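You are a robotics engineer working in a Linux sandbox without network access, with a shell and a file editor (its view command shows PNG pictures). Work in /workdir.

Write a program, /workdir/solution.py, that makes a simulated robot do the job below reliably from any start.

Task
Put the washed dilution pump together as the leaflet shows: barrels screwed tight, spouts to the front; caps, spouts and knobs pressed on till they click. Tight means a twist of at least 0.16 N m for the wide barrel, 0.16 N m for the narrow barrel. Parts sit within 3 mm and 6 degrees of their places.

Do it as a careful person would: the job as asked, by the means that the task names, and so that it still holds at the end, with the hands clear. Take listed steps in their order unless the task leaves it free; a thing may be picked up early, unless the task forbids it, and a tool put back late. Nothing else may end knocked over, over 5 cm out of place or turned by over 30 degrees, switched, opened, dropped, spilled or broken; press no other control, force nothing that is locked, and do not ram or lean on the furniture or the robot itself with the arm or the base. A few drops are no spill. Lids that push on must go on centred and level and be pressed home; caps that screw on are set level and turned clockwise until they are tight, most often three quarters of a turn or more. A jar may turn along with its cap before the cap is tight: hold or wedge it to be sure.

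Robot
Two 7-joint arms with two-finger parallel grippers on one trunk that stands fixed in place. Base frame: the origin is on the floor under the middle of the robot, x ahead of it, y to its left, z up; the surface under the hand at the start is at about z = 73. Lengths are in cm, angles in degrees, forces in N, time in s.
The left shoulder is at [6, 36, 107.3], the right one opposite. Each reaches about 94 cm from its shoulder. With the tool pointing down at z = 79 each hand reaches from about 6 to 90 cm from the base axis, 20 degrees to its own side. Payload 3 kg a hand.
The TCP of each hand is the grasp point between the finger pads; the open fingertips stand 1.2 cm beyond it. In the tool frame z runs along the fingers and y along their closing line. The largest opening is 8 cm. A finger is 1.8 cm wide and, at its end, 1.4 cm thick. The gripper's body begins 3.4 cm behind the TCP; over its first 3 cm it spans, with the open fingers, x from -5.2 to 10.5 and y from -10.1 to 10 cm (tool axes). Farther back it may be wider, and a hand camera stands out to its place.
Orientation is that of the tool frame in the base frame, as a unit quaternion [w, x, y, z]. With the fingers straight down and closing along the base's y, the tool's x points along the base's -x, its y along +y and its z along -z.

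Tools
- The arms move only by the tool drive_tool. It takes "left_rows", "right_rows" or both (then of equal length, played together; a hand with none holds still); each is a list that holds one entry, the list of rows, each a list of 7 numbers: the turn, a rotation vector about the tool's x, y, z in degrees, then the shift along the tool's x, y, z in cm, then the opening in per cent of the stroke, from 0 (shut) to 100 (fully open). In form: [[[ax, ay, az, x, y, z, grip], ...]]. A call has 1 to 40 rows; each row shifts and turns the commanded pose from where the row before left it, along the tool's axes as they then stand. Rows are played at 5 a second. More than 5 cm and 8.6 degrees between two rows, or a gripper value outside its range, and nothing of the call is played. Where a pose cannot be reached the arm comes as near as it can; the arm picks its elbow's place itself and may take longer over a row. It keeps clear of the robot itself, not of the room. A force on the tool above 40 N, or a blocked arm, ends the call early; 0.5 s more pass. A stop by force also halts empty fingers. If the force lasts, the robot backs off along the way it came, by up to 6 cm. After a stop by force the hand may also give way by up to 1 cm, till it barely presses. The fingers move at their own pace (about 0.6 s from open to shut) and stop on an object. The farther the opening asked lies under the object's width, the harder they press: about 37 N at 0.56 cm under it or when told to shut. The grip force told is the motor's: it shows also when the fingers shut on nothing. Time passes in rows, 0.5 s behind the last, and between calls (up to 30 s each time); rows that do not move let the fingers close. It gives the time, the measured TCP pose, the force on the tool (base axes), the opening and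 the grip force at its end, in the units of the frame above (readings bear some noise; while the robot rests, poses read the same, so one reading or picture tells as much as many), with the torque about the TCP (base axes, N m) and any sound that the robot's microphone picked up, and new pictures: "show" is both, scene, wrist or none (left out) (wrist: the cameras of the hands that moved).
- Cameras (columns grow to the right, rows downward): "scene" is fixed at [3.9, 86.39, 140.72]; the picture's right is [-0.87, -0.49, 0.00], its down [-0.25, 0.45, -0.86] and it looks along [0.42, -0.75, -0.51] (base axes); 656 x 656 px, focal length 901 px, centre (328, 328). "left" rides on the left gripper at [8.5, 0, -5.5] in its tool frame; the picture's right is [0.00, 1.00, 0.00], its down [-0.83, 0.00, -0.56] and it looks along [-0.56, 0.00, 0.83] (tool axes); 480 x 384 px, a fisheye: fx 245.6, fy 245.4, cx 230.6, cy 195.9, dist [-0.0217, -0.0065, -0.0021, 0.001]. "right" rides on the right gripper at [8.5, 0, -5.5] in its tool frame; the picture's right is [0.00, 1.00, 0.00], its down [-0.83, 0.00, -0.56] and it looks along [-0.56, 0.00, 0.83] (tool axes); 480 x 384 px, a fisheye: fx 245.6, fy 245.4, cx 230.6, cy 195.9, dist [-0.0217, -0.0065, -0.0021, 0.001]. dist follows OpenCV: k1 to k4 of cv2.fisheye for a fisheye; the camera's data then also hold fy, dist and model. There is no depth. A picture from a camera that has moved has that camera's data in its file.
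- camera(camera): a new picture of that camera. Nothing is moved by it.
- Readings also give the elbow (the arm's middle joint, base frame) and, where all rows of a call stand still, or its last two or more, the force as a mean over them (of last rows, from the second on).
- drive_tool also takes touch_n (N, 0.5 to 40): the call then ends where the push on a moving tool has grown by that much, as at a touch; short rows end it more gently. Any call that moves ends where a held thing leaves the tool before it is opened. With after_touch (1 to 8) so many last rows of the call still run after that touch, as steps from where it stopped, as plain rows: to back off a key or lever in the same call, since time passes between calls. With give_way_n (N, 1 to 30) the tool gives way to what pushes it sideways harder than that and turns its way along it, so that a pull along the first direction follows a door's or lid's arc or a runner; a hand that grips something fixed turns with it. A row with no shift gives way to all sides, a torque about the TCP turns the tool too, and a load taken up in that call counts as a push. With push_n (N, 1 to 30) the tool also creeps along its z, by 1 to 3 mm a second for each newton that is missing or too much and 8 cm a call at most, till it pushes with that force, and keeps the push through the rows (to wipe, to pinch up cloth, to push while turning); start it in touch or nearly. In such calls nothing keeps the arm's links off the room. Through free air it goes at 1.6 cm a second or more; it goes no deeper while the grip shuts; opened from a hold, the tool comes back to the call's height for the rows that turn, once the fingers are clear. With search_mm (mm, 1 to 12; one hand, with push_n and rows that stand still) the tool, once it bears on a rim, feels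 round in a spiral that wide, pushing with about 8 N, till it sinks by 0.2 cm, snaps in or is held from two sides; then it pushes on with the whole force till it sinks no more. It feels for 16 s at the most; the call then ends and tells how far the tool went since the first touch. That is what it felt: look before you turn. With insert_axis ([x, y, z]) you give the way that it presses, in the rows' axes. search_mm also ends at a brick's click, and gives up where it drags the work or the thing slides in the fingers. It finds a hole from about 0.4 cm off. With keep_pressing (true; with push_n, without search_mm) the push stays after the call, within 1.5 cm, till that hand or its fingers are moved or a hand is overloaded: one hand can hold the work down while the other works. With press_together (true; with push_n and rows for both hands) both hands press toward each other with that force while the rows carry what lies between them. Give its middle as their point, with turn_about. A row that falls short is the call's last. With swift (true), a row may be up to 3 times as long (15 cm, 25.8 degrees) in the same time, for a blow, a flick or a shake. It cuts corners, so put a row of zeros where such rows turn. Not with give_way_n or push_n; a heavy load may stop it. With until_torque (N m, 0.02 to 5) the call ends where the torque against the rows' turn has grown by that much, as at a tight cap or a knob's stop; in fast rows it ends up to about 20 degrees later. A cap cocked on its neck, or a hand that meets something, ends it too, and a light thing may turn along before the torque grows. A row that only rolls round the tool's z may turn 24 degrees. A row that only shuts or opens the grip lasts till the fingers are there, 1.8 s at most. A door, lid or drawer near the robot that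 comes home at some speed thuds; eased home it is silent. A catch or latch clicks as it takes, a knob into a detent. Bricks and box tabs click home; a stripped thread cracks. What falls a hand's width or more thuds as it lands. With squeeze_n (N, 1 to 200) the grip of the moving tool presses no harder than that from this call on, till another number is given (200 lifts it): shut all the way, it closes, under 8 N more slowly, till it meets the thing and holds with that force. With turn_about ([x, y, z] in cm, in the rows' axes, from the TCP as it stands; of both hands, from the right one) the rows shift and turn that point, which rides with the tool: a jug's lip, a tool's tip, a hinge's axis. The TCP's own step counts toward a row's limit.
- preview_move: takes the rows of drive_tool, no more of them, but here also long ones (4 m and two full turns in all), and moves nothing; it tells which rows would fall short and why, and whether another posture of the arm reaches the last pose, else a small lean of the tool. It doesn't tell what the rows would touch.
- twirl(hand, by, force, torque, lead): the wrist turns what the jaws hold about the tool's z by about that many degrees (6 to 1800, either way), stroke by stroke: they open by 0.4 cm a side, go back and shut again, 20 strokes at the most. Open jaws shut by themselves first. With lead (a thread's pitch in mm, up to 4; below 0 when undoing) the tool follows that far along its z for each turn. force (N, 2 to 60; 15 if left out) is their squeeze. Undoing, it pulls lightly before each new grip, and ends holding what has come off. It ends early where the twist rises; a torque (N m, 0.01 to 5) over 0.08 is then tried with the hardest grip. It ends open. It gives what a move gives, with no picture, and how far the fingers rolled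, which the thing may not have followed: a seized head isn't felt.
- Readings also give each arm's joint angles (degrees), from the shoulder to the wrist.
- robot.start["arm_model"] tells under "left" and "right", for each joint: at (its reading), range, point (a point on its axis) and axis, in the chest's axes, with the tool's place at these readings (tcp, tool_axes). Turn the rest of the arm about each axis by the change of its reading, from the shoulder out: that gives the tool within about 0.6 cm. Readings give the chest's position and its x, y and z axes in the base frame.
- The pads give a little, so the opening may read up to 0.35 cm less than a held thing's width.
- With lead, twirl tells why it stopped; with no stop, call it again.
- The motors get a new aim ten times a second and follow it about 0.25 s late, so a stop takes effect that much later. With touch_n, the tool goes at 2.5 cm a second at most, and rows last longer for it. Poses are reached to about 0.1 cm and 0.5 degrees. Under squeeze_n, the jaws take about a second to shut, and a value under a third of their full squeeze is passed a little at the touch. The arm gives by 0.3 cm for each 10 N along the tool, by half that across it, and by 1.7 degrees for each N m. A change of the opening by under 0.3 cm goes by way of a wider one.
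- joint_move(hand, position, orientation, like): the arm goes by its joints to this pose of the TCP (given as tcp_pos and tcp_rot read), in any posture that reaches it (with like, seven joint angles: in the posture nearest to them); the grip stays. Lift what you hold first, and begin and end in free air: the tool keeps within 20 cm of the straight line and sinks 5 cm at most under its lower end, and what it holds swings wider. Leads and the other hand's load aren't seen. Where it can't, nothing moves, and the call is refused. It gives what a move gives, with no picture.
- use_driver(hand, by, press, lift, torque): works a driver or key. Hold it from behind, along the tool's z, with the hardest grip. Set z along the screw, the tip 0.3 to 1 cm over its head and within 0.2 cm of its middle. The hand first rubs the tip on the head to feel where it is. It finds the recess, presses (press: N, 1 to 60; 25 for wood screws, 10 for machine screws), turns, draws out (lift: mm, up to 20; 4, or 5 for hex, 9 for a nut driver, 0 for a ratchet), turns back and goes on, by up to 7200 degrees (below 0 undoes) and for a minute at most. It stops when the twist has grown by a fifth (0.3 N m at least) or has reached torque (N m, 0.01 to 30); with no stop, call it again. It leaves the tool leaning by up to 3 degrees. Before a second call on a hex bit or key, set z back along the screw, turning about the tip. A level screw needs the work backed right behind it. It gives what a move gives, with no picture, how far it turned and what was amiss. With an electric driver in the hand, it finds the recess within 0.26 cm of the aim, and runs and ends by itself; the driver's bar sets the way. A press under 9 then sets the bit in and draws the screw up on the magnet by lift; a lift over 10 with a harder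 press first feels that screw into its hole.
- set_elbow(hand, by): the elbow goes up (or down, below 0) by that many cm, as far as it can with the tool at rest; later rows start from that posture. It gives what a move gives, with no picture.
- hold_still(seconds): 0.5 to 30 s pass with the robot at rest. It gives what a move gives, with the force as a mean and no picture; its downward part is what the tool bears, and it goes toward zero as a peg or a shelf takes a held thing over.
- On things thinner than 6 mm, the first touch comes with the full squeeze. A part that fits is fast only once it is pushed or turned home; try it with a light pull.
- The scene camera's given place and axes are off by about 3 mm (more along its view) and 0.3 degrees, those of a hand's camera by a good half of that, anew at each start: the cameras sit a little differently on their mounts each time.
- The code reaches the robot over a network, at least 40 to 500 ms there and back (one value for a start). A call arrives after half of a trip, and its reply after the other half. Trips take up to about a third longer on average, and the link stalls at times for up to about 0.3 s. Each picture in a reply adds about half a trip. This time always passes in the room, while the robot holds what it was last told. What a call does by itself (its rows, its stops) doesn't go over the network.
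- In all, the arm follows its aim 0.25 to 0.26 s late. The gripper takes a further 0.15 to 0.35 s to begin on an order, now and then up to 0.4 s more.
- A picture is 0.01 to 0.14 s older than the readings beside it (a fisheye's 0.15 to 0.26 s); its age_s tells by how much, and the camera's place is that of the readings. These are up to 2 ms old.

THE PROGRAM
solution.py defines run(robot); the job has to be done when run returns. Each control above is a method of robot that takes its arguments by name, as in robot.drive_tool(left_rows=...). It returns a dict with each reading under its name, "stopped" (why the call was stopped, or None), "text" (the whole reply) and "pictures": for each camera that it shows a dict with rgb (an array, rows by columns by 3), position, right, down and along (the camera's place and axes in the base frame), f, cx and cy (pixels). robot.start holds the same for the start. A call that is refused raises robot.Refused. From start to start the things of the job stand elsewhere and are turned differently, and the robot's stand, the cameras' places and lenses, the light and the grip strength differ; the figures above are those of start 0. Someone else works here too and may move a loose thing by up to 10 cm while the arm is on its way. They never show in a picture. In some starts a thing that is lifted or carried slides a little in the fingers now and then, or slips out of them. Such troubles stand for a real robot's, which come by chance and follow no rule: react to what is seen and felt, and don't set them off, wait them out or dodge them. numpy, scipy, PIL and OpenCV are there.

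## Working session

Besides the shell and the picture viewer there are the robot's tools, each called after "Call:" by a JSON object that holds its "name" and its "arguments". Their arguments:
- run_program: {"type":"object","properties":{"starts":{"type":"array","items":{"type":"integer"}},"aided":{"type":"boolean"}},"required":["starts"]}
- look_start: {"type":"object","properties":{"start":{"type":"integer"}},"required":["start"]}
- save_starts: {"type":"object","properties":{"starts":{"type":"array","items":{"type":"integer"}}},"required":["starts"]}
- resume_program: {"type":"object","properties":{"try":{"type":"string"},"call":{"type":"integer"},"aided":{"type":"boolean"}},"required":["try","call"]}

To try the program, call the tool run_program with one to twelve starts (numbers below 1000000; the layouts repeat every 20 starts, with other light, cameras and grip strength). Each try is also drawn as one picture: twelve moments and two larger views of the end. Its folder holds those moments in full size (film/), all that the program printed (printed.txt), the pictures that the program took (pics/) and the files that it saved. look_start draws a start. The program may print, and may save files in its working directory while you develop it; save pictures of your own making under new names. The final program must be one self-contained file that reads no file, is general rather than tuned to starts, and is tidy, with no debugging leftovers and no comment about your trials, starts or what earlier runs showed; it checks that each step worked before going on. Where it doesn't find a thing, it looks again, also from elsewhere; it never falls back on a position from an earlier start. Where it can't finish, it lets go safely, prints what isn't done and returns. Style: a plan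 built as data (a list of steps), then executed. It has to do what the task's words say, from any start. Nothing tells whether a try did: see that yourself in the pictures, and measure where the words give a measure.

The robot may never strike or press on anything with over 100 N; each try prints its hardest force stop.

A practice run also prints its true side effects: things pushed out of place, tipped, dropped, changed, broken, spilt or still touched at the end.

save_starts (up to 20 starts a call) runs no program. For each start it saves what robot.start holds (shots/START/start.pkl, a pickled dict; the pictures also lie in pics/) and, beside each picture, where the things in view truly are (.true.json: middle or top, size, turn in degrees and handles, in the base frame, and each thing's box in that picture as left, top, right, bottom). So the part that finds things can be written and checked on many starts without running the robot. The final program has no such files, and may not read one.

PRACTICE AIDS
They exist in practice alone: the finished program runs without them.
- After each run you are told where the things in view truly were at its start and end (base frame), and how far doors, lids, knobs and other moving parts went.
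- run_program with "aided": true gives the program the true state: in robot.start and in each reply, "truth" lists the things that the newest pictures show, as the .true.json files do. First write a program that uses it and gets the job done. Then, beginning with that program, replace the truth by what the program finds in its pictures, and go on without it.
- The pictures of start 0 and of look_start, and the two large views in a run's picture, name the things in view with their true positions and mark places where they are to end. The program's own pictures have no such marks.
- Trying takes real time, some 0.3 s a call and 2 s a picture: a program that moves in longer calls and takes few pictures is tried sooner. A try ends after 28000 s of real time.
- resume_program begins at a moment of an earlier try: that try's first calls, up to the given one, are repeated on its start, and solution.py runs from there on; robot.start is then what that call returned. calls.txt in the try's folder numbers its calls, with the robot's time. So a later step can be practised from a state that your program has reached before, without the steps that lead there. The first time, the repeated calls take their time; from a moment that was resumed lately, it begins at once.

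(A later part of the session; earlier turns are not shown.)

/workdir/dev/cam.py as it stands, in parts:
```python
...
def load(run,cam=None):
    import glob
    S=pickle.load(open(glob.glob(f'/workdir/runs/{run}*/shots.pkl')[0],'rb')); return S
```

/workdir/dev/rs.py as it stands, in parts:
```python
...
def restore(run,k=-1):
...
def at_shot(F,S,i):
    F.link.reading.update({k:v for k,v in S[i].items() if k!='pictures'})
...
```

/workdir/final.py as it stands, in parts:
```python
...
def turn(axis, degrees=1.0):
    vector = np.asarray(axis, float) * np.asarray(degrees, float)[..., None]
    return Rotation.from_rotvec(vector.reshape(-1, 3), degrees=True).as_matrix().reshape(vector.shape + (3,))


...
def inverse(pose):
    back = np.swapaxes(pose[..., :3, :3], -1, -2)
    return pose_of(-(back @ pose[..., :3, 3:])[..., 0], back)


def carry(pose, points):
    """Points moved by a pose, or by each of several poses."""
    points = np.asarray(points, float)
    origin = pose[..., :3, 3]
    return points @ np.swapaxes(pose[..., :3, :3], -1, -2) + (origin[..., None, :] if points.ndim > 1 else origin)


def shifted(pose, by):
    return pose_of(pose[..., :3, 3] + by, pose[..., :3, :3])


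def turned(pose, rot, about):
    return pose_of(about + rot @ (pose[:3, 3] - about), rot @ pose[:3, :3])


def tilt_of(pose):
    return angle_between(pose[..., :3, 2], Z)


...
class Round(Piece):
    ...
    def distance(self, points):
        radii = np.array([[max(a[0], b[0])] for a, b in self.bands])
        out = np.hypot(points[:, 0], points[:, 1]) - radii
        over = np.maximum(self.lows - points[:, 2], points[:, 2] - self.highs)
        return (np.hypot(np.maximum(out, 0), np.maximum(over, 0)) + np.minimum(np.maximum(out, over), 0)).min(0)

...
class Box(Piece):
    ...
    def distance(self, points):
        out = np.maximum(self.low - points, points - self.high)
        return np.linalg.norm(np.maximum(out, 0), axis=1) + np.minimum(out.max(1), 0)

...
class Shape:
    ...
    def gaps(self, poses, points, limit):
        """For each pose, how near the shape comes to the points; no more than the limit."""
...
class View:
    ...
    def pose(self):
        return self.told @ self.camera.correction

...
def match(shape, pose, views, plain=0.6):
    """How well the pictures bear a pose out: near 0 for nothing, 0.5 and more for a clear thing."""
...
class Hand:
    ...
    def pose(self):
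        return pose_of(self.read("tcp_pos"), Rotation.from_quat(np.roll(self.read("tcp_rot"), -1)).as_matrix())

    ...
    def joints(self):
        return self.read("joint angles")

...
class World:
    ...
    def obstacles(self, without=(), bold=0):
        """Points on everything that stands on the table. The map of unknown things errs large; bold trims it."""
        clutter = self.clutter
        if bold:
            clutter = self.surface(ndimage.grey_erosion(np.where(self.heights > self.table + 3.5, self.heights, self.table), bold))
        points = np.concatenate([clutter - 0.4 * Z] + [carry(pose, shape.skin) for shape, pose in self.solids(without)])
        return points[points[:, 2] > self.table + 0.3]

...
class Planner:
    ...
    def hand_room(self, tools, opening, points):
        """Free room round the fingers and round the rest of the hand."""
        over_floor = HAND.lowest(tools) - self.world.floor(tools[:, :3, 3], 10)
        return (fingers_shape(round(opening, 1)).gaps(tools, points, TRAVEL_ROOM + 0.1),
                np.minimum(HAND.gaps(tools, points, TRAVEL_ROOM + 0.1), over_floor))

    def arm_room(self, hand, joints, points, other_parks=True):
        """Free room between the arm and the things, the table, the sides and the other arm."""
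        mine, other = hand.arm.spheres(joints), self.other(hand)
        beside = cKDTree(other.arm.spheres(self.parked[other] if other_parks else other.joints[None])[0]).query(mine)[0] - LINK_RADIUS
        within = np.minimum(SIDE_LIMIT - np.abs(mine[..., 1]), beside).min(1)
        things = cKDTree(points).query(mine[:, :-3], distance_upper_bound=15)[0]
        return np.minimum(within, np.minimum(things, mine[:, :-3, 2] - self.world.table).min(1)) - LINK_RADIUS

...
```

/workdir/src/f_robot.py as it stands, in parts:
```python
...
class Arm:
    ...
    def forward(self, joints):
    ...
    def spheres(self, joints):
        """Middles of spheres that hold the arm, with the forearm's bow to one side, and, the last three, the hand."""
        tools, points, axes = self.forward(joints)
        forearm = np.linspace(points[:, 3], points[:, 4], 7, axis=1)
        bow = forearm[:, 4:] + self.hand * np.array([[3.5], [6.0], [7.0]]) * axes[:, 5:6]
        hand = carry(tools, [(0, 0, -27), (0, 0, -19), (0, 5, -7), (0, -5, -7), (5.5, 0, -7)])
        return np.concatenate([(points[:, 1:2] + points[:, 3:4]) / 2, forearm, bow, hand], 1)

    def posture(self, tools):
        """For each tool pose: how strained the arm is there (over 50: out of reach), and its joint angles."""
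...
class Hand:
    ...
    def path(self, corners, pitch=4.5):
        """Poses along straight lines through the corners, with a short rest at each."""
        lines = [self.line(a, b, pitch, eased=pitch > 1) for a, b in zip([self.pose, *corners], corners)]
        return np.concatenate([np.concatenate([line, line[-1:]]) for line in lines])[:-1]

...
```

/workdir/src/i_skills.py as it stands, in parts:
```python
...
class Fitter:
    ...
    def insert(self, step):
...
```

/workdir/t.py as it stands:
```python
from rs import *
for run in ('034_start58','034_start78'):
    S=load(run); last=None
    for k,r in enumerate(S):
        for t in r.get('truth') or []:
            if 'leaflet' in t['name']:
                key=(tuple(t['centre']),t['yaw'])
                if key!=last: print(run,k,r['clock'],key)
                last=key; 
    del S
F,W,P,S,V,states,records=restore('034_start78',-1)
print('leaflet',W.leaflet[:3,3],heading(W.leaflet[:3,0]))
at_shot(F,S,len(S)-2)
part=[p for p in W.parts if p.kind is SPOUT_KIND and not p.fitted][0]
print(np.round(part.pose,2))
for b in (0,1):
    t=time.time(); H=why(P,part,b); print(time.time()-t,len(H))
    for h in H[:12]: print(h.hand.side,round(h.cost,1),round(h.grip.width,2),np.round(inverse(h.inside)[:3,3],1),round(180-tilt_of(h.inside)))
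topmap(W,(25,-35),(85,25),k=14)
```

View /workdir/v/a.png

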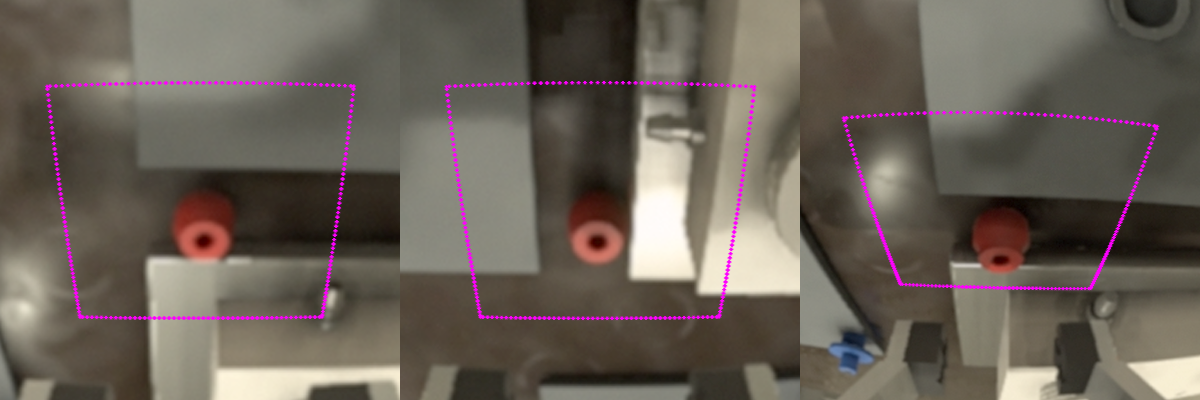

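```bash
cd /workdir; sed -i '1i import sys; sys.path.insert(0,"/workdir/dev")' t.py; dev/py t.py
```

```text
034_start58 2 8.2 ((40.7, 14.3, 86.3), 86.0)
034_start58 155 1605.8 ((39.9, 14.0, 86.3), 84.0)
034_start78 2 7.1 ((40.7, 14.3, 86.3), 86.0)
leaflet [50.27 13.69 73.13] 176.78278137145577
[[  0.8    0.09   0.59  44.4 ]
 [  0.59  -0.    -0.81 -13.54]
 [ -0.07   1.    -0.06  73.89]
 [  0.     0.     0.     1.  ]]
poses, fingers ok, body ok, left, right: [8 8 0 0 0] holds []
0.05768585205078125 0
poses, fingers ok, body ok, left, right: [253 253  17   0   2] holds [('right', np.float64(18.4)), ('right', np.float64(20.8))]
1.5142347812652588 2
right 18.4 0.49 [4.2 1.1 4.2] 78
right 20.8 0.49 [4.2 1.2 5. ] 108
```

View /workdir/v/a.png

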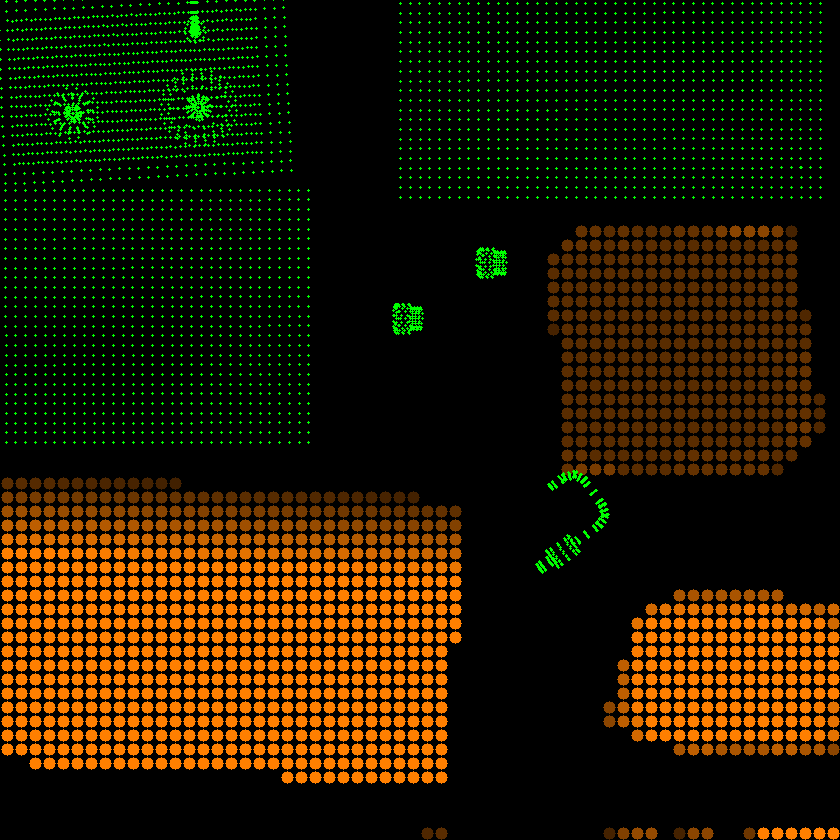

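```bash
cd /workdir; cat > t.py <<'E'
import sys; sys.path.insert(0,"/workdir/dev")
from rs import *
S=load('034_start58')
print([(k,round(r['clock']),t['centre'][0]) for k,r in enumerate(S) if k>135 for t in r.get('truth') or [] if 'leaflet' in t['name']])
for k in range(149,156):
    r=S[k]; print(k,r['clock'],[ (r.get(h+'_tcp_pos'),r.get(h+'_elbow')) for h in ('left','right')])
E
dev/py t.py; tail -32 runs/034_start58/spy.txt | cut -c1-210; grep -n "def spheres" -A14 src/f_robot.py; grep -n "^HAND" -B3 -A10 src/b_shapes.py; grep -n "^LEAFLET" -A3 src/*.py
```

```text
[(155, 1606, 39.9)]
149 1540.5 [([39.01, 44.99, 113.98], [-7.64, 31.93, 136.92]), ([62.19, -7.27, 86.34], [26.27, -25.86, 130.67])]
150 1544.7 [([39.0, 45.01, 113.98], [-7.64, 31.93, 136.92]), ([64.33, -4.06, 84.63], [28.19, -24.24, 127.9])]
151 1557.5 [([62.33, 5.73, 88.12], [26.44, 28.08, 131.35]), ([39.03, -44.99, 114.0], [-7.36, -32.06, 136.97])]
152 1564.6 [([62.47, -2.18, 79.36], [33.39, 28.16, 123.57]), ([39.03, -45.0, 114.0], [-7.36, -32.06, 136.97])]
153 1583.4 [([76.85, 20.02, 94.55], [32.14, 37.26, 126.56]), ([39.01, -44.99, 114.01], [-7.36, -32.06, 136.97])]
154 1599.4 [([76.88, 21.92, 97.05], [31.5, 37.82, 127.63]), ([39.01, -44.99, 114.01], [-7.36, -32.06, 136.97])]
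155 1605.8 [([47.97, 24.01, 111.98], [2.41, 36.76, 139.69]), ([48.01, -23.95, 111.99], [2.37, -36.81, 140.01])]
530 t1544.7 [3218] drive_tool {'right_rows': 1, 'show': 'wrist'} r [64.33, -4.06, 84.63] F[0.0, 0.2, -0.1] T[0.01, 0.04, 0.0] o3.38 g0.0 
##   recognise knob 13 0.8s [(149, 'right'), (150, 'right')] ('at [62.31 -4.27 74.16] err [ 0.01 -0.07  0.16] tilt 84/83', 0.54)
531 t1552.0 [3228] joint_move {'position': [39.0, -45.0, 114.0], 'orientation': [0.0, 0.7071067811865475, 0.7071067811865477, 0.0], 'like': [-15.267576373266781, -39.60746386707603, -0.008528692678452144, 144.9
532 t1556.6 [3233] joint_move {'position': [62.314939141117165, 5.7176932765165684, 88.10209591021595], 'orientation': [0.09229595564125725, 0.701057384649978, 0.7010573846499779, -0.09229595564125727], 'like':
533 t1557.5 [3235] drive_tool {'left_rows': 1, 'show': 'wrist'} l [62.33, 5.73, 88.12] F[0.3, 0.3, 0.6] T[0.01, -0.01, 0.0] o3.75 g0.1 
##   recognise knob 13 1.1s [(149, 'right'), (150, 'right'), (151, 'left')] ('at [62.3  -4.25 74.15] err [ 0.   -0.05  0.15] tilt 86/83', 0.56)
##   take left cost 9.4 tilt 41 yaw 119 pitch 45 w 2.1 [62.38 -3.5  74.59]
534 t1563.5 [3243] joint_move {'position': [62.52237662315223, -2.18333271227777, 79.39597496243765], 'orientation': [-0.2627649690629999, -0.6255178372153298, 0.695591146177784, -0.23629423124116555], 'like': 
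535 t1564.6 [3245] drive_tool {'left_rows': 2, 'show': 'wrist'} l [62.47, -2.18, 79.36] F[0.3, 0.1, 0.5] T[0.02, 0.0, -0.01] o3.34 g0.0 
536 t1568.6 [3250] drive_tool {'left_rows': 15, 'touch_n': 4} l [62.46, -3.53, 74.63] F[-0.4, 0.5, -0.4] T[0.02, 0.01, 0.0] o3.34 g0.1 
537 t1570.0 [3252] drive_tool {'left_rows': 1} l [62.47, -3.53, 74.62] F[0.4, 0.5, 0.3] T[-0.03, 0.01, 0.03] o1.97 g28.2 
538 t1572.1 [3255] drive_tool {'left_rows': 7} l [62.48, -3.52, 77.63] F[-1.2, -0.3, 0.0] T[-0.03, 0.03, -0.02] o1.97 g28.1 
539 t1575.3 [3263] drive_tool {'left_rows': 8} l [62.39, -3.69, 90.64] F[-0.2, 0.3, 0.2] T[0.05, -0.02, -0.04] o1.97 g27.8 
540 t1581.1 [3274] joint_move {'position': [76.92939306599582, 20.165088369387497, 100.5564028707893], 'orientation': [0.27817191781552864, 0.6344728541166114, 0.6715654893610384, -0.26280101793414157], 'like':
541 t1582.5 [3276] drive_tool {'left_rows': 3} l [76.83, 20.01, 94.52] F[-0.1, -0.1, -0.4] T[0.02, 0.01, 0.01] o1.97 g28.0 
542 t1583.4 [3278] drive_tool {'left_rows': 1, 'show': 'wrist'} l [76.85, 20.02, 94.55] F[-0.5, -0.9, -0.2] T[0.0, -0.01, 0.0] o1.97 g27.9 
##   in hand 0.0 [(153, 'left')] [0. 0. 0.] [0. 0. 0.] 0.40 at [76.87 19.6  93.78] err [-0.03  0.1  -0.12] tilt 0/3
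##   base 0.21->0.21 True [0. 0. 0.] [(153, 'left')]
543 t1585.8 [3282] drive_tool {'left_rows': 7, 'touch_n': 4.0} l [77.03, 20.21, 92.14] F[-0.6, -0.7, -0.8] T[0.01, 0.02, 0.01] o1.97 g28.2 
544 t1587.4 [3284] drive_tool {'left_rows': 8, 'touch_n': 3} l [77.14, 20.25, 91.7] F[0.4, -0.1, 0.6] T[-0.01, -0.01, -0.02] o1.97 g28.2 stopped in row 4 (left hand): the force on the tool changed by as much as
545 t1594.7 [3308] drive_tool {'left_rows': 3, 'push_n': 8, 'insert_axis': [0.7048997082530981, 0.0003379384951939235, 0.709306906143082], 'search_mm': 4} l [76.96, 20.46, 90.65] F[-1.2, 0.2, 0.5] T[0.04, -0.01
##   sink True [ 0.03  0.29 -0.06] tilt 45 click
546 t1596.2 [3312] drive_tool {'left_rows': 2} l [76.96, 20.45, 90.64] F[-1.8, -0.3, -0.4] T[0.0, -0.01, 0.02] o3.38 g0.1 
547 t1599.4 [3317] drive_tool {'left_rows': 12, 'show': 'wrist'} l [76.88, 21.92, 97.05] F[-0.1, -0.1, -0.5] T[-0.01, -0.01, -0.01] o3.38 g0.0 
##   base 0.31->0.31 True [0. 0. 0.] [(154, 'left')]
##   seated True [(154, 'left')] 0.72 at [76.97 19.73 89.94] err [ 0.07 -0.07 -0.06] tilt 0/1
## knob: in place
548 t1603.5 [3321] joint_move {'position': [48.0, 24.0, 112.0], 'orientation': [0.0, 0.0, 1.0, 0.0], 'like': [16.010358485491945, -21.206117713341467, -0.04720357079282738, 133.67974006958914, -0.01967764164709
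549 t1605.8 [3324] joint_move {'position': [48.0, -24.0, 112.0], 'orientation': [0.0, 0.0, 1.0, 0.0], 'like': [15.966987603787256, -21.214975756730915, -0.04290179731224876, 133.68814014510505, -0.0096066402180
## the pump is put together
550 t1605.8 [3325] camera {'camera': 'scene'}  taken
## cpu 194 MB 460
48:    def spheres(self, joints):
49-        """Middles of spheres that hold the arm, with the forearm's bow to one side, and, the last three, the hand."""
50-        tools, points, axes = self.forward(joints)
51-        forearm = np.linspace(points[:, 3], points[:, 4], 7, axis=1)
52-        bow = forearm[:, 4:] + self.hand * np.array([[3.5], [6.0], [7.0]]) * axes[:, 5:6]
53-        hand = carry(tools, [(0, 0, -27), (0, 0, -19), (0, 5, -7), (0, -5, -7), (5.5, 0, -7)])
54-        return np.concatenate([(points[:, 1:2] + points[:, 3:4]) / 2, forearm, bow, hand], 1)
55-
56-    def posture(self, tools):
57-        """For each tool pose: how strained the arm is there (over 50: out of reach), and its joint angles."""
58-        joints = np.tile(self.EASY, (len(tools), 1))
59-        joints[:, 0] = self.hand * heading(tools[:, :3, 3] - self.points[0])
60-        joints[:, 6] = (self.low[6] + self.high[6]) / 2 - self.hand * (self.yaw(tools) - self.mid_yaw)
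61-        for settling in np.linspace(1, -0.5, 24).clip(0):
62-            reached, points, axes = self.forward(joints)
220-    return Shape(finger_pieces(opening))
221-
222-
223:HAND = Shape([Box((-2.1, -10.2, -11), (2.1, 10.2, -3.4)), Box((-5.2, -1.8, -9), (3.1, 1.8, -4.5)),
224-              Box((6.4, -2, -9), (11, 2, -3.8)), Box((2, -0.6, -10.5), (8, 0.6, -5.5)),
225-              Box((-3, 0, -15.5), (3, 9, -11)), rod(4.6, -22, -9)])
226-
227-
228-@functools.lru_cache(maxsize=None)
229-def whole_hand(opening):
230-    return Shape(HAND.pieces + finger_pieces(opening))
231-
232-
233-def cage_shape(skirt, flange, paint):
src/b_shapes.py:259:LEAFLET = Shape([Box((0, -21, 0), (0.2, 21, 29.7), "white", pose_of(0.5 * Z, turn(Y, 30)))], pitch=1.0)
src/b_shapes.py-260-MAT = Shape([Box((-9, -15, 0), (9, 15, 0.8), "white")], pitch=0.8)
src/b_shapes.py-261-BASE = Shape([Box((-6.5, -10.9, 0), (6.5, 10.9, 1.4)), Box((-5.1, -8.5, 1.4), (5.1, 8.5, 5), "white"),
src/b_shapes.py-262-              rod(2.2, 5, 6.2, at=pose_of((1.7, 4.5, 0))), rod(1.3, 5, 6.2, at=pose_of((1.7, -4.5, 0)))],
```

```bash
cd /workdir; cat > t.py <<'E'
import sys; sys.path.insert(0,"/workdir/dev")
from rs import *
F,W,P,S,V,states,records=restore('034_start58',-1)
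L=W.leaflet; c=np.array([40.7,14.3,86.3]); N=shifted(turned(L,turn(Z,-2),c),np.array([-.8,-.3,0]))
print(L[:3,3])
out=[]
for k in range(2,156):
    for h in ('left','right'):
        if h in (S[k].get('pictures') or {}):
            v=V([(k,h)]); a,b=match(LEAFLET,L,v),match(LEAFLET,N,v)
            if max(a,b)>.3 and abs(a-b)>.15: out.append(f"{k}{h[0]} t{S[k]['clock']:.0f} {'old' if a>b else 'NEW'}")
print(out)
E
dev/py t.py; grep -v '^##' runs/034_start58/spy.txt | grep -i -e stopped -e block | cut -c1-200 | head -40
```

```text
[50.29 13.64 73.06]
['2l t8 old', '2r t8 old', '3l t11 old', '3r t11 old', '4l t15 old', '4r t15 old', '5l t21 old', '5r t21 old', '6l t24 old', '6r t24 old', '12l t89 old', '13l t122 old', '14l t126 old', '15l t156 old', '16l t160 old', '17l t165 old', '21l t183 old', '22l t187 old', '25l t213 old', '28l t239 old', '29l t269 old', '31l t277 old', '32l t281 old', '34l t289 old', '35l t308 old', '37l t316 old', '40l t328 old', '41l t331 old', '42l t335 old', '44l t351 old', '45l t360 old', '47l t366 old', '48l t370 old', '49l t377 old', '52l t400 old', '58r t448 old', '59r t452 old', '60l t463 old', '61l t476 old', '62l t488 old', '66l t514 old', '68l t623 old', '69l t627 old', '70l t634 old', '71l t639 old', '72l t654 old', '73l t758 old', '75r t772 old', '80r t815 old', '81l t823 old', '82l t827 old', '83l t833 old', '87r t872 old', '89r t912 old', '90r t925 old', '91r t930 old', '92r t935 old', '93l t946 old', '94l t964 old', '95l t980 old', '96l t984 old', '97l t988 old', '98l t1001 old', '102r t1055 old', '103r t1068 old', '104r t1086 old', '105r t1098 old', '106r t1107 old', '107r t1111 old', '109r t1138 old', '113l t1196 old', '114l t1207 old', '115l t1228 old', '116l t1243 old', '117l t1253 old', '118l t1257 old', '119l t1262 old', '120r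 t1277 old', '121r t1288 old', '122r t1297 old', '123r t1302 old', '124r t1310 old', '125r t1326 NEW', '126r t1337 NEW', '127r t1341 NEW', '128r t1348 NEW', '129r t1358 NEW', '130r t1370 NEW', '131r t1379 NEW', '132r t1384 NEW', '133l t1396 NEW', '134r t1408 NEW', '135r t1423 NEW', '136r t1433 NEW', '137r t1438 NEW', '141r t1469 NEW', '142r t1473 NEW', '143r t1482 NEW', '144r t1498 NEW', '145r t1510 NEW', '146r t1514 NEW', '147r t1520 NEW', '148r t1531 NEW', '149r t1540 NEW', '150r t1545 NEW', '151l t1558 NEW', '152l t1565 NEW', '153l t1583 NEW', '154l t1599 NEW']
57 t205.7 [507] drive_tool {'left_rows': 12, 'touch_n': 3} l [68.25, -1.68, 74.87] F[0.5, 0.5, 0.6] T[0.01, -0.02, -0.01] o1.96 g28.1 stopped in row 12 (left hand): the force on the tool changed by as
66 t226.8 [557] drive_tool {'left_rows': 14, 'touch_n': 4} l [73.61, 4.97, 74.23] F[0.3, -0.5, 0.4] T[-0.02, 0.0, -0.03] o3.45 g0.1 stopped in row 14 (left hand): the force on the tool changed by as m
182 t480.4 [1122] drive_tool {'left_rows': 8, 'touch_n': 3} l [76.9, 19.7, 82.11] F[-0.1, -0.7, 0.2] T[0.02, 0.0, 0.02] o1.17 g28.6 stopped in row 4 (left hand): the force on the tool changed by as mu
183 t483.2 [1130] drive_tool {'left_rows': 3, 'push_n': 8, 'insert_axis': [-0.004051026546514858, 0.001890612290578715, 0.9999900073346164], 'search_mm': 4} l [76.9, 19.77, 81.05] F[0.1, -0.2, 2.0] T[
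199 t519.3 [1212] drive_tool {'left_rows': 11, 'touch_n': 3} l [77.45, 10.74, 86.39] F[-2.0, 2.4, 0.8] T[0.03, 0.0, -0.04] o4.8 g28.6 stopped in row 9 (left hand): the force on the tool changed by as 
200 t524.7 [1236] drive_tool {'left_rows': 3, 'push_n': 8, 'insert_axis': [0.25487693600792344, 0.002930309211584922, 0.966969058853042], 'search_mm': 4} l [77.39, 10.73, 86.38] F[-0.3, -0.2, 1.0] T[-
210 t619.5 [1487] twirl {'by': 1300, 'force': 30, 'torque': 0.25, 'lead': 3.0} l [77.43, 10.79, 85.51] F[-0.3, -0.5, -0.4] T[-0.02, 0.0, -0.01] o7.22 g0.0 fingers rolled: 1070.0 | strokes: 8 | stopped
227 t658.5 [1599] drive_tool {'left_rows': 11, 'touch_n': 3} l [76.96, 19.75, 86.74] F[-0.3, 0.4, -0.2] T[-0.03, 0.0, 0.01] o2.95 g27.9 stopped in row 9 (left hand): the force on the tool changed by a
228 t664.6 [1625] drive_tool {'left_rows': 3, 'push_n': 8, 'insert_axis': [-0.004049242465880736, 0.0018947097026924668, 0.9999900068053656], 'search_mm': 4} l [76.95, 19.77, 86.39] F[-2.1, 0.6, 1.6] 
231 t754.4 [1938] twirl {'by': 1300, 'force': 30, 'torque': 0.25, 'lead': 3.0} l [76.91, 19.7, 85.62] F[-0.2, 0.0, 1.1] T[0.0, 0.0, -0.01] o4.54 g0.1 fingers rolled: 135.0 | strokes: 3 | stopped: the 
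295 t918.3 [2287] drive_tool {'right_rows': 19, 'touch_n': 3} r [77.32, 10.73, 87.37] F[1.2, -0.1, 0.7] T[-0.02, 0.03, 0.04] o5.52 g27.9 stopped in row 17 (right hand): the force on the tool changed b
316 t971.3 [2351] drive_tool {'left_rows': 20, 'touch_n': 3} l [77.14, 19.82, 88.76] F[0.6, 0.3, 0.0] T[0.02, 0.01, 0.01] o3.52 g27.6 stopped in row 16 (left hand): the force on the tool changed by as
317 t975.2 [2363] drive_tool {'left_rows': 3, 'push_n': 8, 'insert_axis': [-0.25809806686468056, 0.006074425209764686, 0.9660996269738881], 'search_mm': 4} l [77.04, 19.76, 87.93] F[2.3, 0.3, -1.1] T[
336 t1033.0 [2442] drive_tool {'left_rows': 9, 'touch_n': 3} l [84.72, 11.38, 83.42] F[-0.8, 0.2, 0.2] T[-0.03, -0.01, -0.03] o0.51 g28.5 heard: snap | stopped in row 8 (left hand): the force on the t
354 t1101.0 [2536] drive_tool {'right_rows': 12, 'touch_n': 3} r [56.96, -3.89, 78.9] F[0.0, 0.3, -0.2] T[0.01, -0.01, 0.0] o0.54 g28.0 stopped in row 11 (right hand): the force on the tool changed by
386 t1182.6 [2674] drive_tool {'left_rows': 9, 'touch_n': 3} l [84.33, 20.12, 84.62] F[0.0, 0.0, 0.4] T[-0.02, 0.01, -0.01] o0.47 g28.4 stopped in row 4 (left hand): the force on the tool changed by a
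387 t1185.1 [2679] drive_tool {'left_rows': 3, 'push_n': 8, 'insert_axis': [-5.9945988664213556e-05, 0.001998199622140452, 0.9999980018003781], 'search_mm': 4} l [84.23, 20.18, 83.44] F[-1.2, -0.2, 0.
410 t1248.1 [2782] drive_tool {'left_rows': 11, 'touch_n': 3} l [76.91, 19.19, 89.4] F[0.2, -1.3, -0.3] T[-0.05, 0.0, 0.01] o2.35 g28.0 stopped in row 10 (left hand): the force on the tool changed by 
421 t1281.0 [2826] drive_tool {'right_rows': 14, 'touch_n': 4} r [62.24, -10.03, 74.46] F[0.0, -0.1, 0.1] T[0.0, -0.02, 0.01] o3.39 g0.0 stopped in row 14 (right hand): the force on the tool changed b
426 t1291.2 [2845] drive_tool {'right_rows': 12, 'touch_n': 3} r [56.29, -5.78, 74.43] F[-0.5, 0.1, -0.2] T[-0.02, 0.02, -0.02] o2.02 g27.5 stopped in row 12 (right hand): the force on the tool change
452 t1361.7 [2952] drive_tool {'right_rows': 14, 'touch_n': 4} r [54.63, -11.33, 74.3] F[0.3, -0.4, 0.0] T[0.04, 0.01, -0.02] o3.38 g0.0 stopped in row 14 (right hand): the force on the tool changed b
478 t1428.0 [3041] drive_tool {'right_rows': 8, 'touch_n': 3} r [77.52, 10.27, 90.68] F[-0.3, -0.1, 0.0] T[-0.06, -0.04, 0.0] o1.99 g27.9 heard: snap | stopped in row 7 (right hand): the force on the 
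519 t1524.0 [3183] drive_tool {'right_rows': 13, 'touch_n': 4} r [56.62, -7.33, 74.26] F[-0.1, -0.2, 1.6] T[0.0, -0.02, -0.03] o3.46 g0.0 stopped in row 13 (right hand): the force on the tool changed 
544 t1587.4 [3284] drive_tool {'left_rows': 8, 'touch_n': 3} l [77.14, 20.25, 91.7] F[0.4, -0.1, 0.6] T[-0.01, -0.01, -0.02] o1.97 g28.2 stopped in row 4 (left hand): the force on the tool changed by 
545 t1594.7 [3308] drive_tool {'left_rows': 3, 'push_n': 8, 'insert_axis': [0.7048997082530981, 0.0003379384951939235, 0.709306906143082], 'search_mm': 4} l [76.96, 20.46, 90.65] F[-1.2, 0.2, 0.5] T[0
```

```bash
cd /workdir; grep -E '^(43[1-9]|44[0-1]) ' runs/034_start58/spy.txt | sed -E 's/([0-9]\.[0-9]{2})[0-9]+/\1/g' | cut -c1-330; grep -E '^(229|230|231) ' runs/034_start58/spy.txt | cut -c1-400; cat > t.py <<'E'
import sys; sys.path.insert(0,"/workdir/dev")
from rs import *
F,W,P,S,V,states,records=restore('034_start58',-1)
L=W.leaflet; pts=carry(L,LEAFLET.skin)
for k in (123,124,125):
    at_shot(F,S,k); h=F.hands[1]; T=h.pose[None]
    print(k,h.pose[:3,3],P.hand_room(T,3.4,pts),P.arm_room(h,h.joints[None],pts),P.hand_room(T,3.4,W.obstacles()))
ims=[cv2.resize(S[k]['pictures']['right']['rgb'][...,::-1],None,fx=1,fy=1) for k in (123,124,125)]
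cv2.imwrite('v/a.png',np.hstack(ims))
E
dev/py t.py
```

```text
431 t1300.7 [2857] joint_move {'position': [56.29, -7.89, 84.17], 'orientation': [0.0, -0.70, 0.70, 0.0], 'like': [29.26, 25.04, -0.08, 121.66, 0.06, 33.28, -60.85]} r [56.26, -7.91, 84.2] F[-0.5, 0.5, -0.1] T[-0.03, -0.02, -0.01] o3.42 g0.2 
432 t1301.7 [2859] drive_tool {'right_rows': 1, 'show': 'wrist'} r [56.27, -7.89, 84.23] F[-0.2, -0.2, 0.1] T[0.03, -0.02, 0.0] o3.42 g0.0 
433 t1309.3 [2870] joint_move {'position': [56.62, -5.52, 79.34], 'orientation': [0.02, 0.93, 0.34, -0.13], 'like': [30.58, 38.31, 0.34, 104.01, 0.33, 52.93, -189.47]} r [56.68, -5.54, 79.36] F[-0.4, 0.1, 0.2] T[0.0, 0.0, 0.02] o3.42 g0.0 
434 t1310.5 [2873] drive_tool {'right_rows': 2, 'show': 'wrist'} r [56.68, -5.55, 79.35] F[-1.1, 0.4, 0.1] T[0.01, 0.02, -0.04] o3.42 g0.0 
435 t1314.2 [2877] drive_tool {'right_rows': 14, 'touch_n': 4} r [56.13, -5.78, 74.62] F[-0.3, 0.0, -0.4] T[-0.03, 0.0, -0.01] o3.42 g0.0 
436 t1315.4 [2880] drive_tool {'right_rows': 1} r [56.13, -5.77, 74.63] F[0.3, 0.0, -0.7] T[-0.01, 0.03, 0.02] o2.01 g27.9 
437 t1317.6 [2884] drive_tool {'right_rows': 7} r [56.17, -5.82, 77.62] F[-0.2, -0.5, 0.5] T[-0.03, 0.05, 0.03] o2.01 g28.2 
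438 t1323.7 [2897] joint_move {'position': [55.03, -11.37, 82.29], 'orientation': [-0.43, -0.23, 0.86, -0.11], 'like': [27.78, 55.05, -0.43, 72.51, -1.80, 105.39, -2.23]} r [55.07, -11.33, 82.38] F[0.1, 0.3, 0.3] T[-0.01, -0.01, 0.0] o2.01 g27.8 the right forearm leant on something, up to 7 N
439 t1325.0 [2900] drive_tool {'right_rows': 3} r [54.89, -11.52, 77.59] F[-0.3, -0.4, 0.6] T[-0.01, 0.02, 0.02] o2.01 g28.7 
440 t1326.0 [2902] drive_tool {'right_rows': 1, 'show': 'wrist'} r [54.91, -11.52, 77.62] F[-0.4, 0.2, -0.1] T[-0.01, 0.01, -0.04] o2.01 g27.9 
441 t1329.4 [2909] drive_tool {'right_rows': 12, 'touch_n': 3} r [55.23, -11.25, 75.05] F[0.7, 0.2, 0.9] T[0.0, 0.0, -0.02] o2.01 g28.3 
229 t666.0 [1631] drive_tool {'left_rows': 3, 'push_n': 5, 'insert_axis': [-0.010148794356007237, 0.0057359274914810495, 0.9999320482457458]} l [76.95, 19.77, 86.38] F[-2.6, 1.3, 5.1] T[0.04, 0.01, 0.01] o2.95 g28.0 
230 t729.6 [1813] twirl {'by': 1300, 'force': 30, 'torque': 0.25, 'lead': 3.0} l [76.96, 19.74, 85.75] F[0.7, -0.6, 0.0] T[-0.01, 0.03, -0.02] o4.54 g0.0 fingers rolled: 940.0 | strokes: 6
231 t754.4 [1938] twirl {'by': 1300, 'force': 30, 'torque': 0.25, 'lead': 3.0} l [76.91, 19.7, 85.62] F[-0.2, 0.0, 1.1] T[0.0, 0.0, -0.01] o4.54 g0.1 fingers rolled: 135.0 | strokes: 3 | stopped: the twist at the wrist rose to the torque asked for
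123 [56.27 -7.89 84.23] (array([2.6]), array([2.6])) [6.04] (array([2.6]), array([2.6]))
124 [56.68 -5.55 79.35] (array([2.6]), array([2.6])) [7.87] (array([2.6]), array([2.6]))
125 [ 54.91 -11.52  77.62] (array([2.6]), array([2.6])) [9.63] (array([1.92]), array([2.6]))
```

```bash
cd /workdir; grep -l "leant" runs/*/spy.txt; grep -h -o "the [a-z]* [a-z ]* leant on[^|]*" runs/*/spy.txt | sort | uniq -c; cat > t.py <<'E'
import sys; sys.path.insert(0,"/workdir/dev")
from rs import *
F,W,P,S,V,states,records=restore('034_start58',-1)
L=W.leaflet; pts=carry(L,LEAFLET.skin)
at_shot(F,S,124); h=F.hands[1]
T=h.pose.copy(); T[:3,3]=[56.17,-5.82,77.62]
a=h.arm.posture(T[None])[1][0]; b=np.array([27.78, 55.05, -0.43, 72.51, -1.80, 105.39, -2.23])
J=np.linspace(a,b,21); way=h.arm.forward(J)[0]
print(a)
print('arm',P.arm_room(h,J,pts)); print('arm obst',P.arm_room(h,J,W.obstacles()))
print('hand',HAND.gaps(way,pts,8)); print('hand obst',HAND.gaps(way,W.obstacles(),8))
print('z',way[:,2,3]); print('tilt',180-tilt_of(way))
k=HAND.gaps(way,pts,8).argmin(); loc=carry(inverse(way[k]),pts); print(k,loc[HAND.distance(loc).argmin()], pts[HAND.distance(loc).argmin()])
sp=h.arm.spheres(J); d=cKDTree(pts).query(sp)[0]; print(d.min(0), sp[d.min(1).argmin()])
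E
dev/py t.py; sed -n 1,110p src/f_robot.py
```

```text
runs/011_start5/spy.txt
runs/011_start9/spy.txt
runs/017_start7/spy.txt
runs/034_start58/spy.txt
      1 the left forearm leant on something, up to 14 N
      1 the left forearm leant on something, up to 19 N
      1 the left forearm leant on something, up to 21 N 
      1 the left forearm leant on something, up to 6 N
      1 the right forearm leant on something, up to 13 N 
      1 the right forearm leant on something, up to 25 N 
      1 the right forearm leant on something, up to 31 N 
      1 the right forearm leant on something, up to 4 N 
      1 the right forearm leant on something, up to 46 N 
      1 the right forearm leant on something, up to 50 N 
      1 the right forearm leant on something, up to 7 N
      1 the right forearm leant on something, up to 8 N 
[  30.45   39.71    0.44  104.71    0.4    51.02 -189.57]
arm [ 6.81  7.29  7.77  8.24 15.73 15.57 15.42 15.28 15.14 15.02 14.9  14.79 14.69 14.6  14.52 14.45 14.38 14.33 14.29 14.26 14.24]
arm obst [ 6.65  7.12  7.59  8.07 15.73 15.57 15.42 15.28 15.14 15.02 14.9  14.79 14.69 14.6   8.18  7.82  7.48  7.18  6.9   6.65  6.43]
hand [3.8  4.61 5.5  6.46 7.46 8.   8.   8.   8.   8.   8.   7.71 7.25 7.1  7.03 7.06 7.14 7.31 7.53 7.79 7.97]
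hand obst [3.67 4.42 5.4  6.29 7.14 5.86 4.84 4.65 4.46 4.52 5.48 6.62 6.6  4.91 3.83 3.74 3.64 3.78 5.   6.59 7.79]
z [77.62 77.61 77.62 77.66 77.73 77.82 77.94 78.09 78.26 78.46 78.68 78.93 79.21 79.51 79.83 80.18 80.56 80.96 81.38 81.83 82.3 ]
tilt [15.46 17.33 19.2  21.07 22.95 24.82 26.7  28.57 30.45 32.33 34.2  36.08 37.96 39.84 41.72 43.6  45.47 47.35 49.23 51.11 52.99]
0 [ -4.01 -12.27  -0.85] [45.6   1.2  80.14]
[30.1  24.83 21.38 19.58 17.93 16.1  16.43 17.45 13.92 13.31 14.05 26.57 21.16 12.97 10.18 15.6 ] [[ 17.41 -29.24 116.83]
 [ 28.83 -22.48 126.34]
 [ 32.98 -19.98 121.94]
 [ 37.13 -17.49 117.53]
 [ 41.28 -14.99 113.13]
 [ 45.43 -12.49 108.72]
 [ 49.57 -10.   104.32]
 [ 53.72  -7.5   99.91]
 [ 43.65  -9.48 108.75]
 [ 46.53  -4.83 104.37]
 [ 50.17  -1.47  99.98]
 [ 62.49  -2.37 103.64]
 [ 60.61  -3.4   95.93]
 [ 61.    -8.77  84.1 ]
 [ 54.62  -1.09  84.63]
 [ 61.84  -1.48  82.93]]

# ----------------------------------------------------------------------------- arms and hands

STROKE = 8.0


class Trouble(Exception):
    """A step did not go as planned."""


class NoWay(Trouble):
    """A hand can't get to where it should."""


FAULTS = Trouble, ArithmeticError, LookupError, ValueError      # the last three come of pictures that show too little


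class Arm:
    """The arm's own geometry, to judge which tool poses it reaches at ease."""
    EASY = np.array([0.0, 25.0, 0.0, 100.0, 0.0, 55.0, 0.0])

    def __init__(self, model, chest):
        self.at = np.array(model["at"], float)
        self.low, self.high = np.array(model["range"], float).T
        self.points, self.axes = carry(chest, model["point"]), np.array(model["axis"]) @ chest[:3, :3].T
        self.tool = chest @ pose_of(model["tcp"], np.array(model["tool_axes"], float).T)
        self.hand = np.sign(self.axes[0, 2])
        self.mid_yaw = self.yaw(self.tool, 0) + self.hand * (self.at[6] - (self.low[6] + self.high[6]) / 2)

    def yaw(self, tools, middle=None):
        """The tool's turn about its own axis, counted from the arm's direction and within the wrist's range."""
        middle = self.mid_yaw if middle is None else middle
        upright = swing(tools[..., :3, 2], -Z) @ tools[..., :3, :3]
        return middle + wrap(heading(-upright[..., 0]) - heading(tools[..., :3, 3] - self.points[0]) - middle)

    def tool_at(self, positions, pointing, yaws):
        return pose_of(positions, swing(-Z, pointing) @ turn(Z, yaws + heading(positions - self.points[0])) @ DOWN)

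    def forward(self, joints):
        moved, points, axes = np.eye(4) + np.zeros((len(joints), 4, 4)), [], []
        for point, axis, change in zip(self.points, self.axes, (joints - self.at).T):
            points.append(carry(moved, point))
            axes.append(moved[:, :3, :3] @ axis)
            rot = turn(axis, change)
            moved = moved @ pose_of(point - rot @ point, rot)
        return moved @ self.tool, np.stack(points, 1), np.stack(axes, 1)

    def spheres(self, joints):
        """Middles of spheres that hold the arm, with the forearm's bow to one side, and, the last three, the hand."""
        tools, points, axes = self.forward(joints)
        forearm = np.linspace(points[:, 3], points[:, 4], 7, axis=1)
        bow = forearm[:, 4:] + self.hand * np.array([[3.5], [6.0], [7.0]]) * axes[:, 5:6]
        hand = carry(tools, [(0, 0, -27), (0, 0, -19), (0, 5, -7), (0, -5, -7), (5.5, 0, -7)])
        return np.concatenate([(points[:, 1:2] + points[:, 3:4]) / 2, forearm, bow, hand], 1)

    def posture(self, tools):
        """For each tool pose: how strained the arm is there (over 50: out of reach), and its joint angles."""
        joints = np.tile(self.EASY, (len(tools), 1))
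        joints[:, 0] = self.hand * heading(tools[:, :3, 3] - self.points[0])
        joints[:, 6] = (self.low[6] + self.high[6]) / 2 - self.hand * (self.yaw(tools) - self.mid_yaw)
        for settling in np.linspace(1, -0.5, 24).clip(0):
            reached, points, axes = self.forward(joints)
            miss = np.hstack([tools[:, :3, 3] - reached[:, :3, 3],
                              0.4 * turn_vector(tools[:, :3, :3] @ np.swapaxes(reached[:, :3, :3], 1, 2))])
            slope = np.concatenate([np.radians(np.cross(axes, reached[:, None, :3, 3] - points)), 0.4 * axes], 2)
            wish = 0.4 * (joints.clip(self.low + 20, self.high - 20) - joints)
            wish[:, 2] -= 0.15 * settling * joints[:, 2]
            left = miss - np.einsum("nj,njk->nk", settling * wish, slope)
            pull = np.linalg.solve(np.swapaxes(slope, 1, 2) @ slope + 0.002 * np.eye(6), left[..., None])
            step = settling * wish + (slope @ pull)[..., 0]
            step *= 25 / np.abs(step).max(1, keepdims=True).clip(25)
            joints = (joints + step).clip(self.low + 3, self.high - 3)
        cramped = ramp(np.minimum(joints - self.low, self.high - joints), 25, 3) ** 2
        crooked = ramp(np.abs(joints[:, 2]), 25, 90) + ramp(np.abs(joints[:, 4]), 45, 120) + ramp(joints[:, 5], 15, -10)
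        stretched = ramp(joints[:, 3], 55, 30) ** 2
        return 100 * ramp(length(miss), 0.05, 0.3) + 4 * cramped.sum(1) + 2 * crooked + 5 * stretched, joints


class Link:
    """The robot's calls, with the newest readings and the cameras."""

    def __init__(self, robot):
        self.robot, self.reading, self.cameras = robot, dict(robot.start), {}
        self.clicked = False
        chest = pose_of(self.reading["chest position"], np.array(self.reading["chest axes"], float).T)
        self.hands = [Hand(self, side, Arm(self.reading["arm_model"][side], chest)) for side in ("left", "right")]

    def call(self, control, **arguments):
        try:
            reply = getattr(self.robot, control)(**arguments)
        except self.robot.Refused as refusal:
            raise Trouble(f"{control} was refused: {refusal}") from refusal
        self.reading.update({key: value for key, value in reply.items() if value is not None})
        for sound in re.findall(r"snap|pop", "".join(re.findall(r"heard:.*", reply["text"]))):
            self.clicked = sound == "snap"
        return reply

    def views(self, reply):
        pictures = reply.get("pictures") or {}
        return [View(self.cameras.setdefault(hand.side, Camera(pictures[hand.side])), pictures[hand.side], hand.pose, hand.opening)
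                for hand in self.hands if hand.side in pictures]

    def drive(self, paths, rest=2, **options):
        """Moves hands along paths of tool poses, together, and lets them come to rest."""
        count = max(len(path) for path in paths.values()) + rest
        rows = {hand: hand.rows(path, count) for hand, path in paths.items()}
        calls = -(-count // 40)
        for call, chunk in enumerate(np.array_split(np.arange(count), calls), 1):
            given = {key: value for key, value in options.items() if key != "show" or call == calls}
            reply = self.call("drive_tool", **{f"{hand.side}_rows": [rows[hand][chunk].tolist()] for hand in rows}, **given)
```

```bash
cd /workdir; cat > t.py <<'E'
import sys; sys.path.insert(0,"/workdir/dev")
from rs import *
F,W,P,S,V,states,records=restore('034_start58',-1)
for k in (123,124,125,126): print(k,S[k]['right_joint angles'],S[k]['right_elbow'])
at_shot(F,S,125); h=F.hands[1]; print(h.arm.spheres(h.joints[None])[0])
L=W.leaflet; print(carry(L,LEAFLET.corners))
ims=[S[k]['pictures']['right']['rgb'][...,::-1] for k in (124,125)]
sc=S[155]['pictures']['scene']['rgb'][...,::-1]
cv2.imwrite('v/a.png',np.hstack([np.vstack(ims),cv2.resize(sc,(768,768))]))
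E
dev/py t.py; grep -n "def swing_to" -A14 src/f_robot.py
```

```text
123 [30.5, 25.0, -1.3, 121.7, 1.3, 33.4, -61.7] [23.64, -25.68, 132.6]
124 [30.2, 38.4, 0.7, 103.8, 0.1, 53.2, -189.3] [28.62, -22.93, 126.84]
125 [27.6, 59.7, -0.2, 71.3, -2.0, 101.8, -2.1] [33.74, -21.42, 116.31]
126 [21.2, 16.3, 2.3, 131.0, -1.3, 32.8, -65.6] [21.23, -29.52, 135.4]
[[ 19.93 -28.72 111.72]
 [ 33.87 -21.44 116.12]
 [ 38.96 -18.81 112.96]
 [ 44.05 -16.17 109.8 ]
 [ 49.14 -13.53 106.64]
 [ 54.22 -10.89 103.48]
 [ 59.31  -8.26 100.32]
 [ 64.4   -5.62  97.16]
 [ 52.54  -7.83 103.38]
 [ 56.42  -3.   100.14]
 [ 61.03   0.51  96.95]
 [ 73.5   -0.71  93.96]
 [ 67.98  -3.91  89.13]
 [ 57.2   -4.38  81.88]
 [ 62.21 -13.03  81.88]
 [ 56.83 -10.37  86.26]]
[[51.78 34.58 73.56]
 [36.96 35.64 99.28]
 [48.8  -7.31 73.56]
 [33.98 -6.26 99.28]
 [51.61 34.6  73.46]
 [36.78 35.65 99.18]
 [48.63 -7.3  73.46]
 [33.81 -6.24 99.18]]
183:    def swing_to(self, target, joints):
184-        x, y, z, w = Rotation.from_matrix(target[:3, :3]).as_quat().tolist()
185-        return self.link.call("joint_move", hand=self.side, position=target[:3, 3].tolist(), orientation=[w, x, y, z],
186-                              like=joints.tolist())
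187-
188-    def feel(self, target, pitch=0.5, touch=4.0, **options):
189-        """Goes slowly to the target, or till it touches something."""
190-        return self.go(target, pitch=pitch, touch_n=touch, **options)
191-
192-    def push_down(self, force, rows=6, **options):
193-        return self.stay(rows, push_n=force, insert_axis=(-self.pose[2, :3]).tolist(), **options)
194-
195-    def off(self, target):
196-        return length(target[:3, 3] - self.pose[:3, 3])
197-
```

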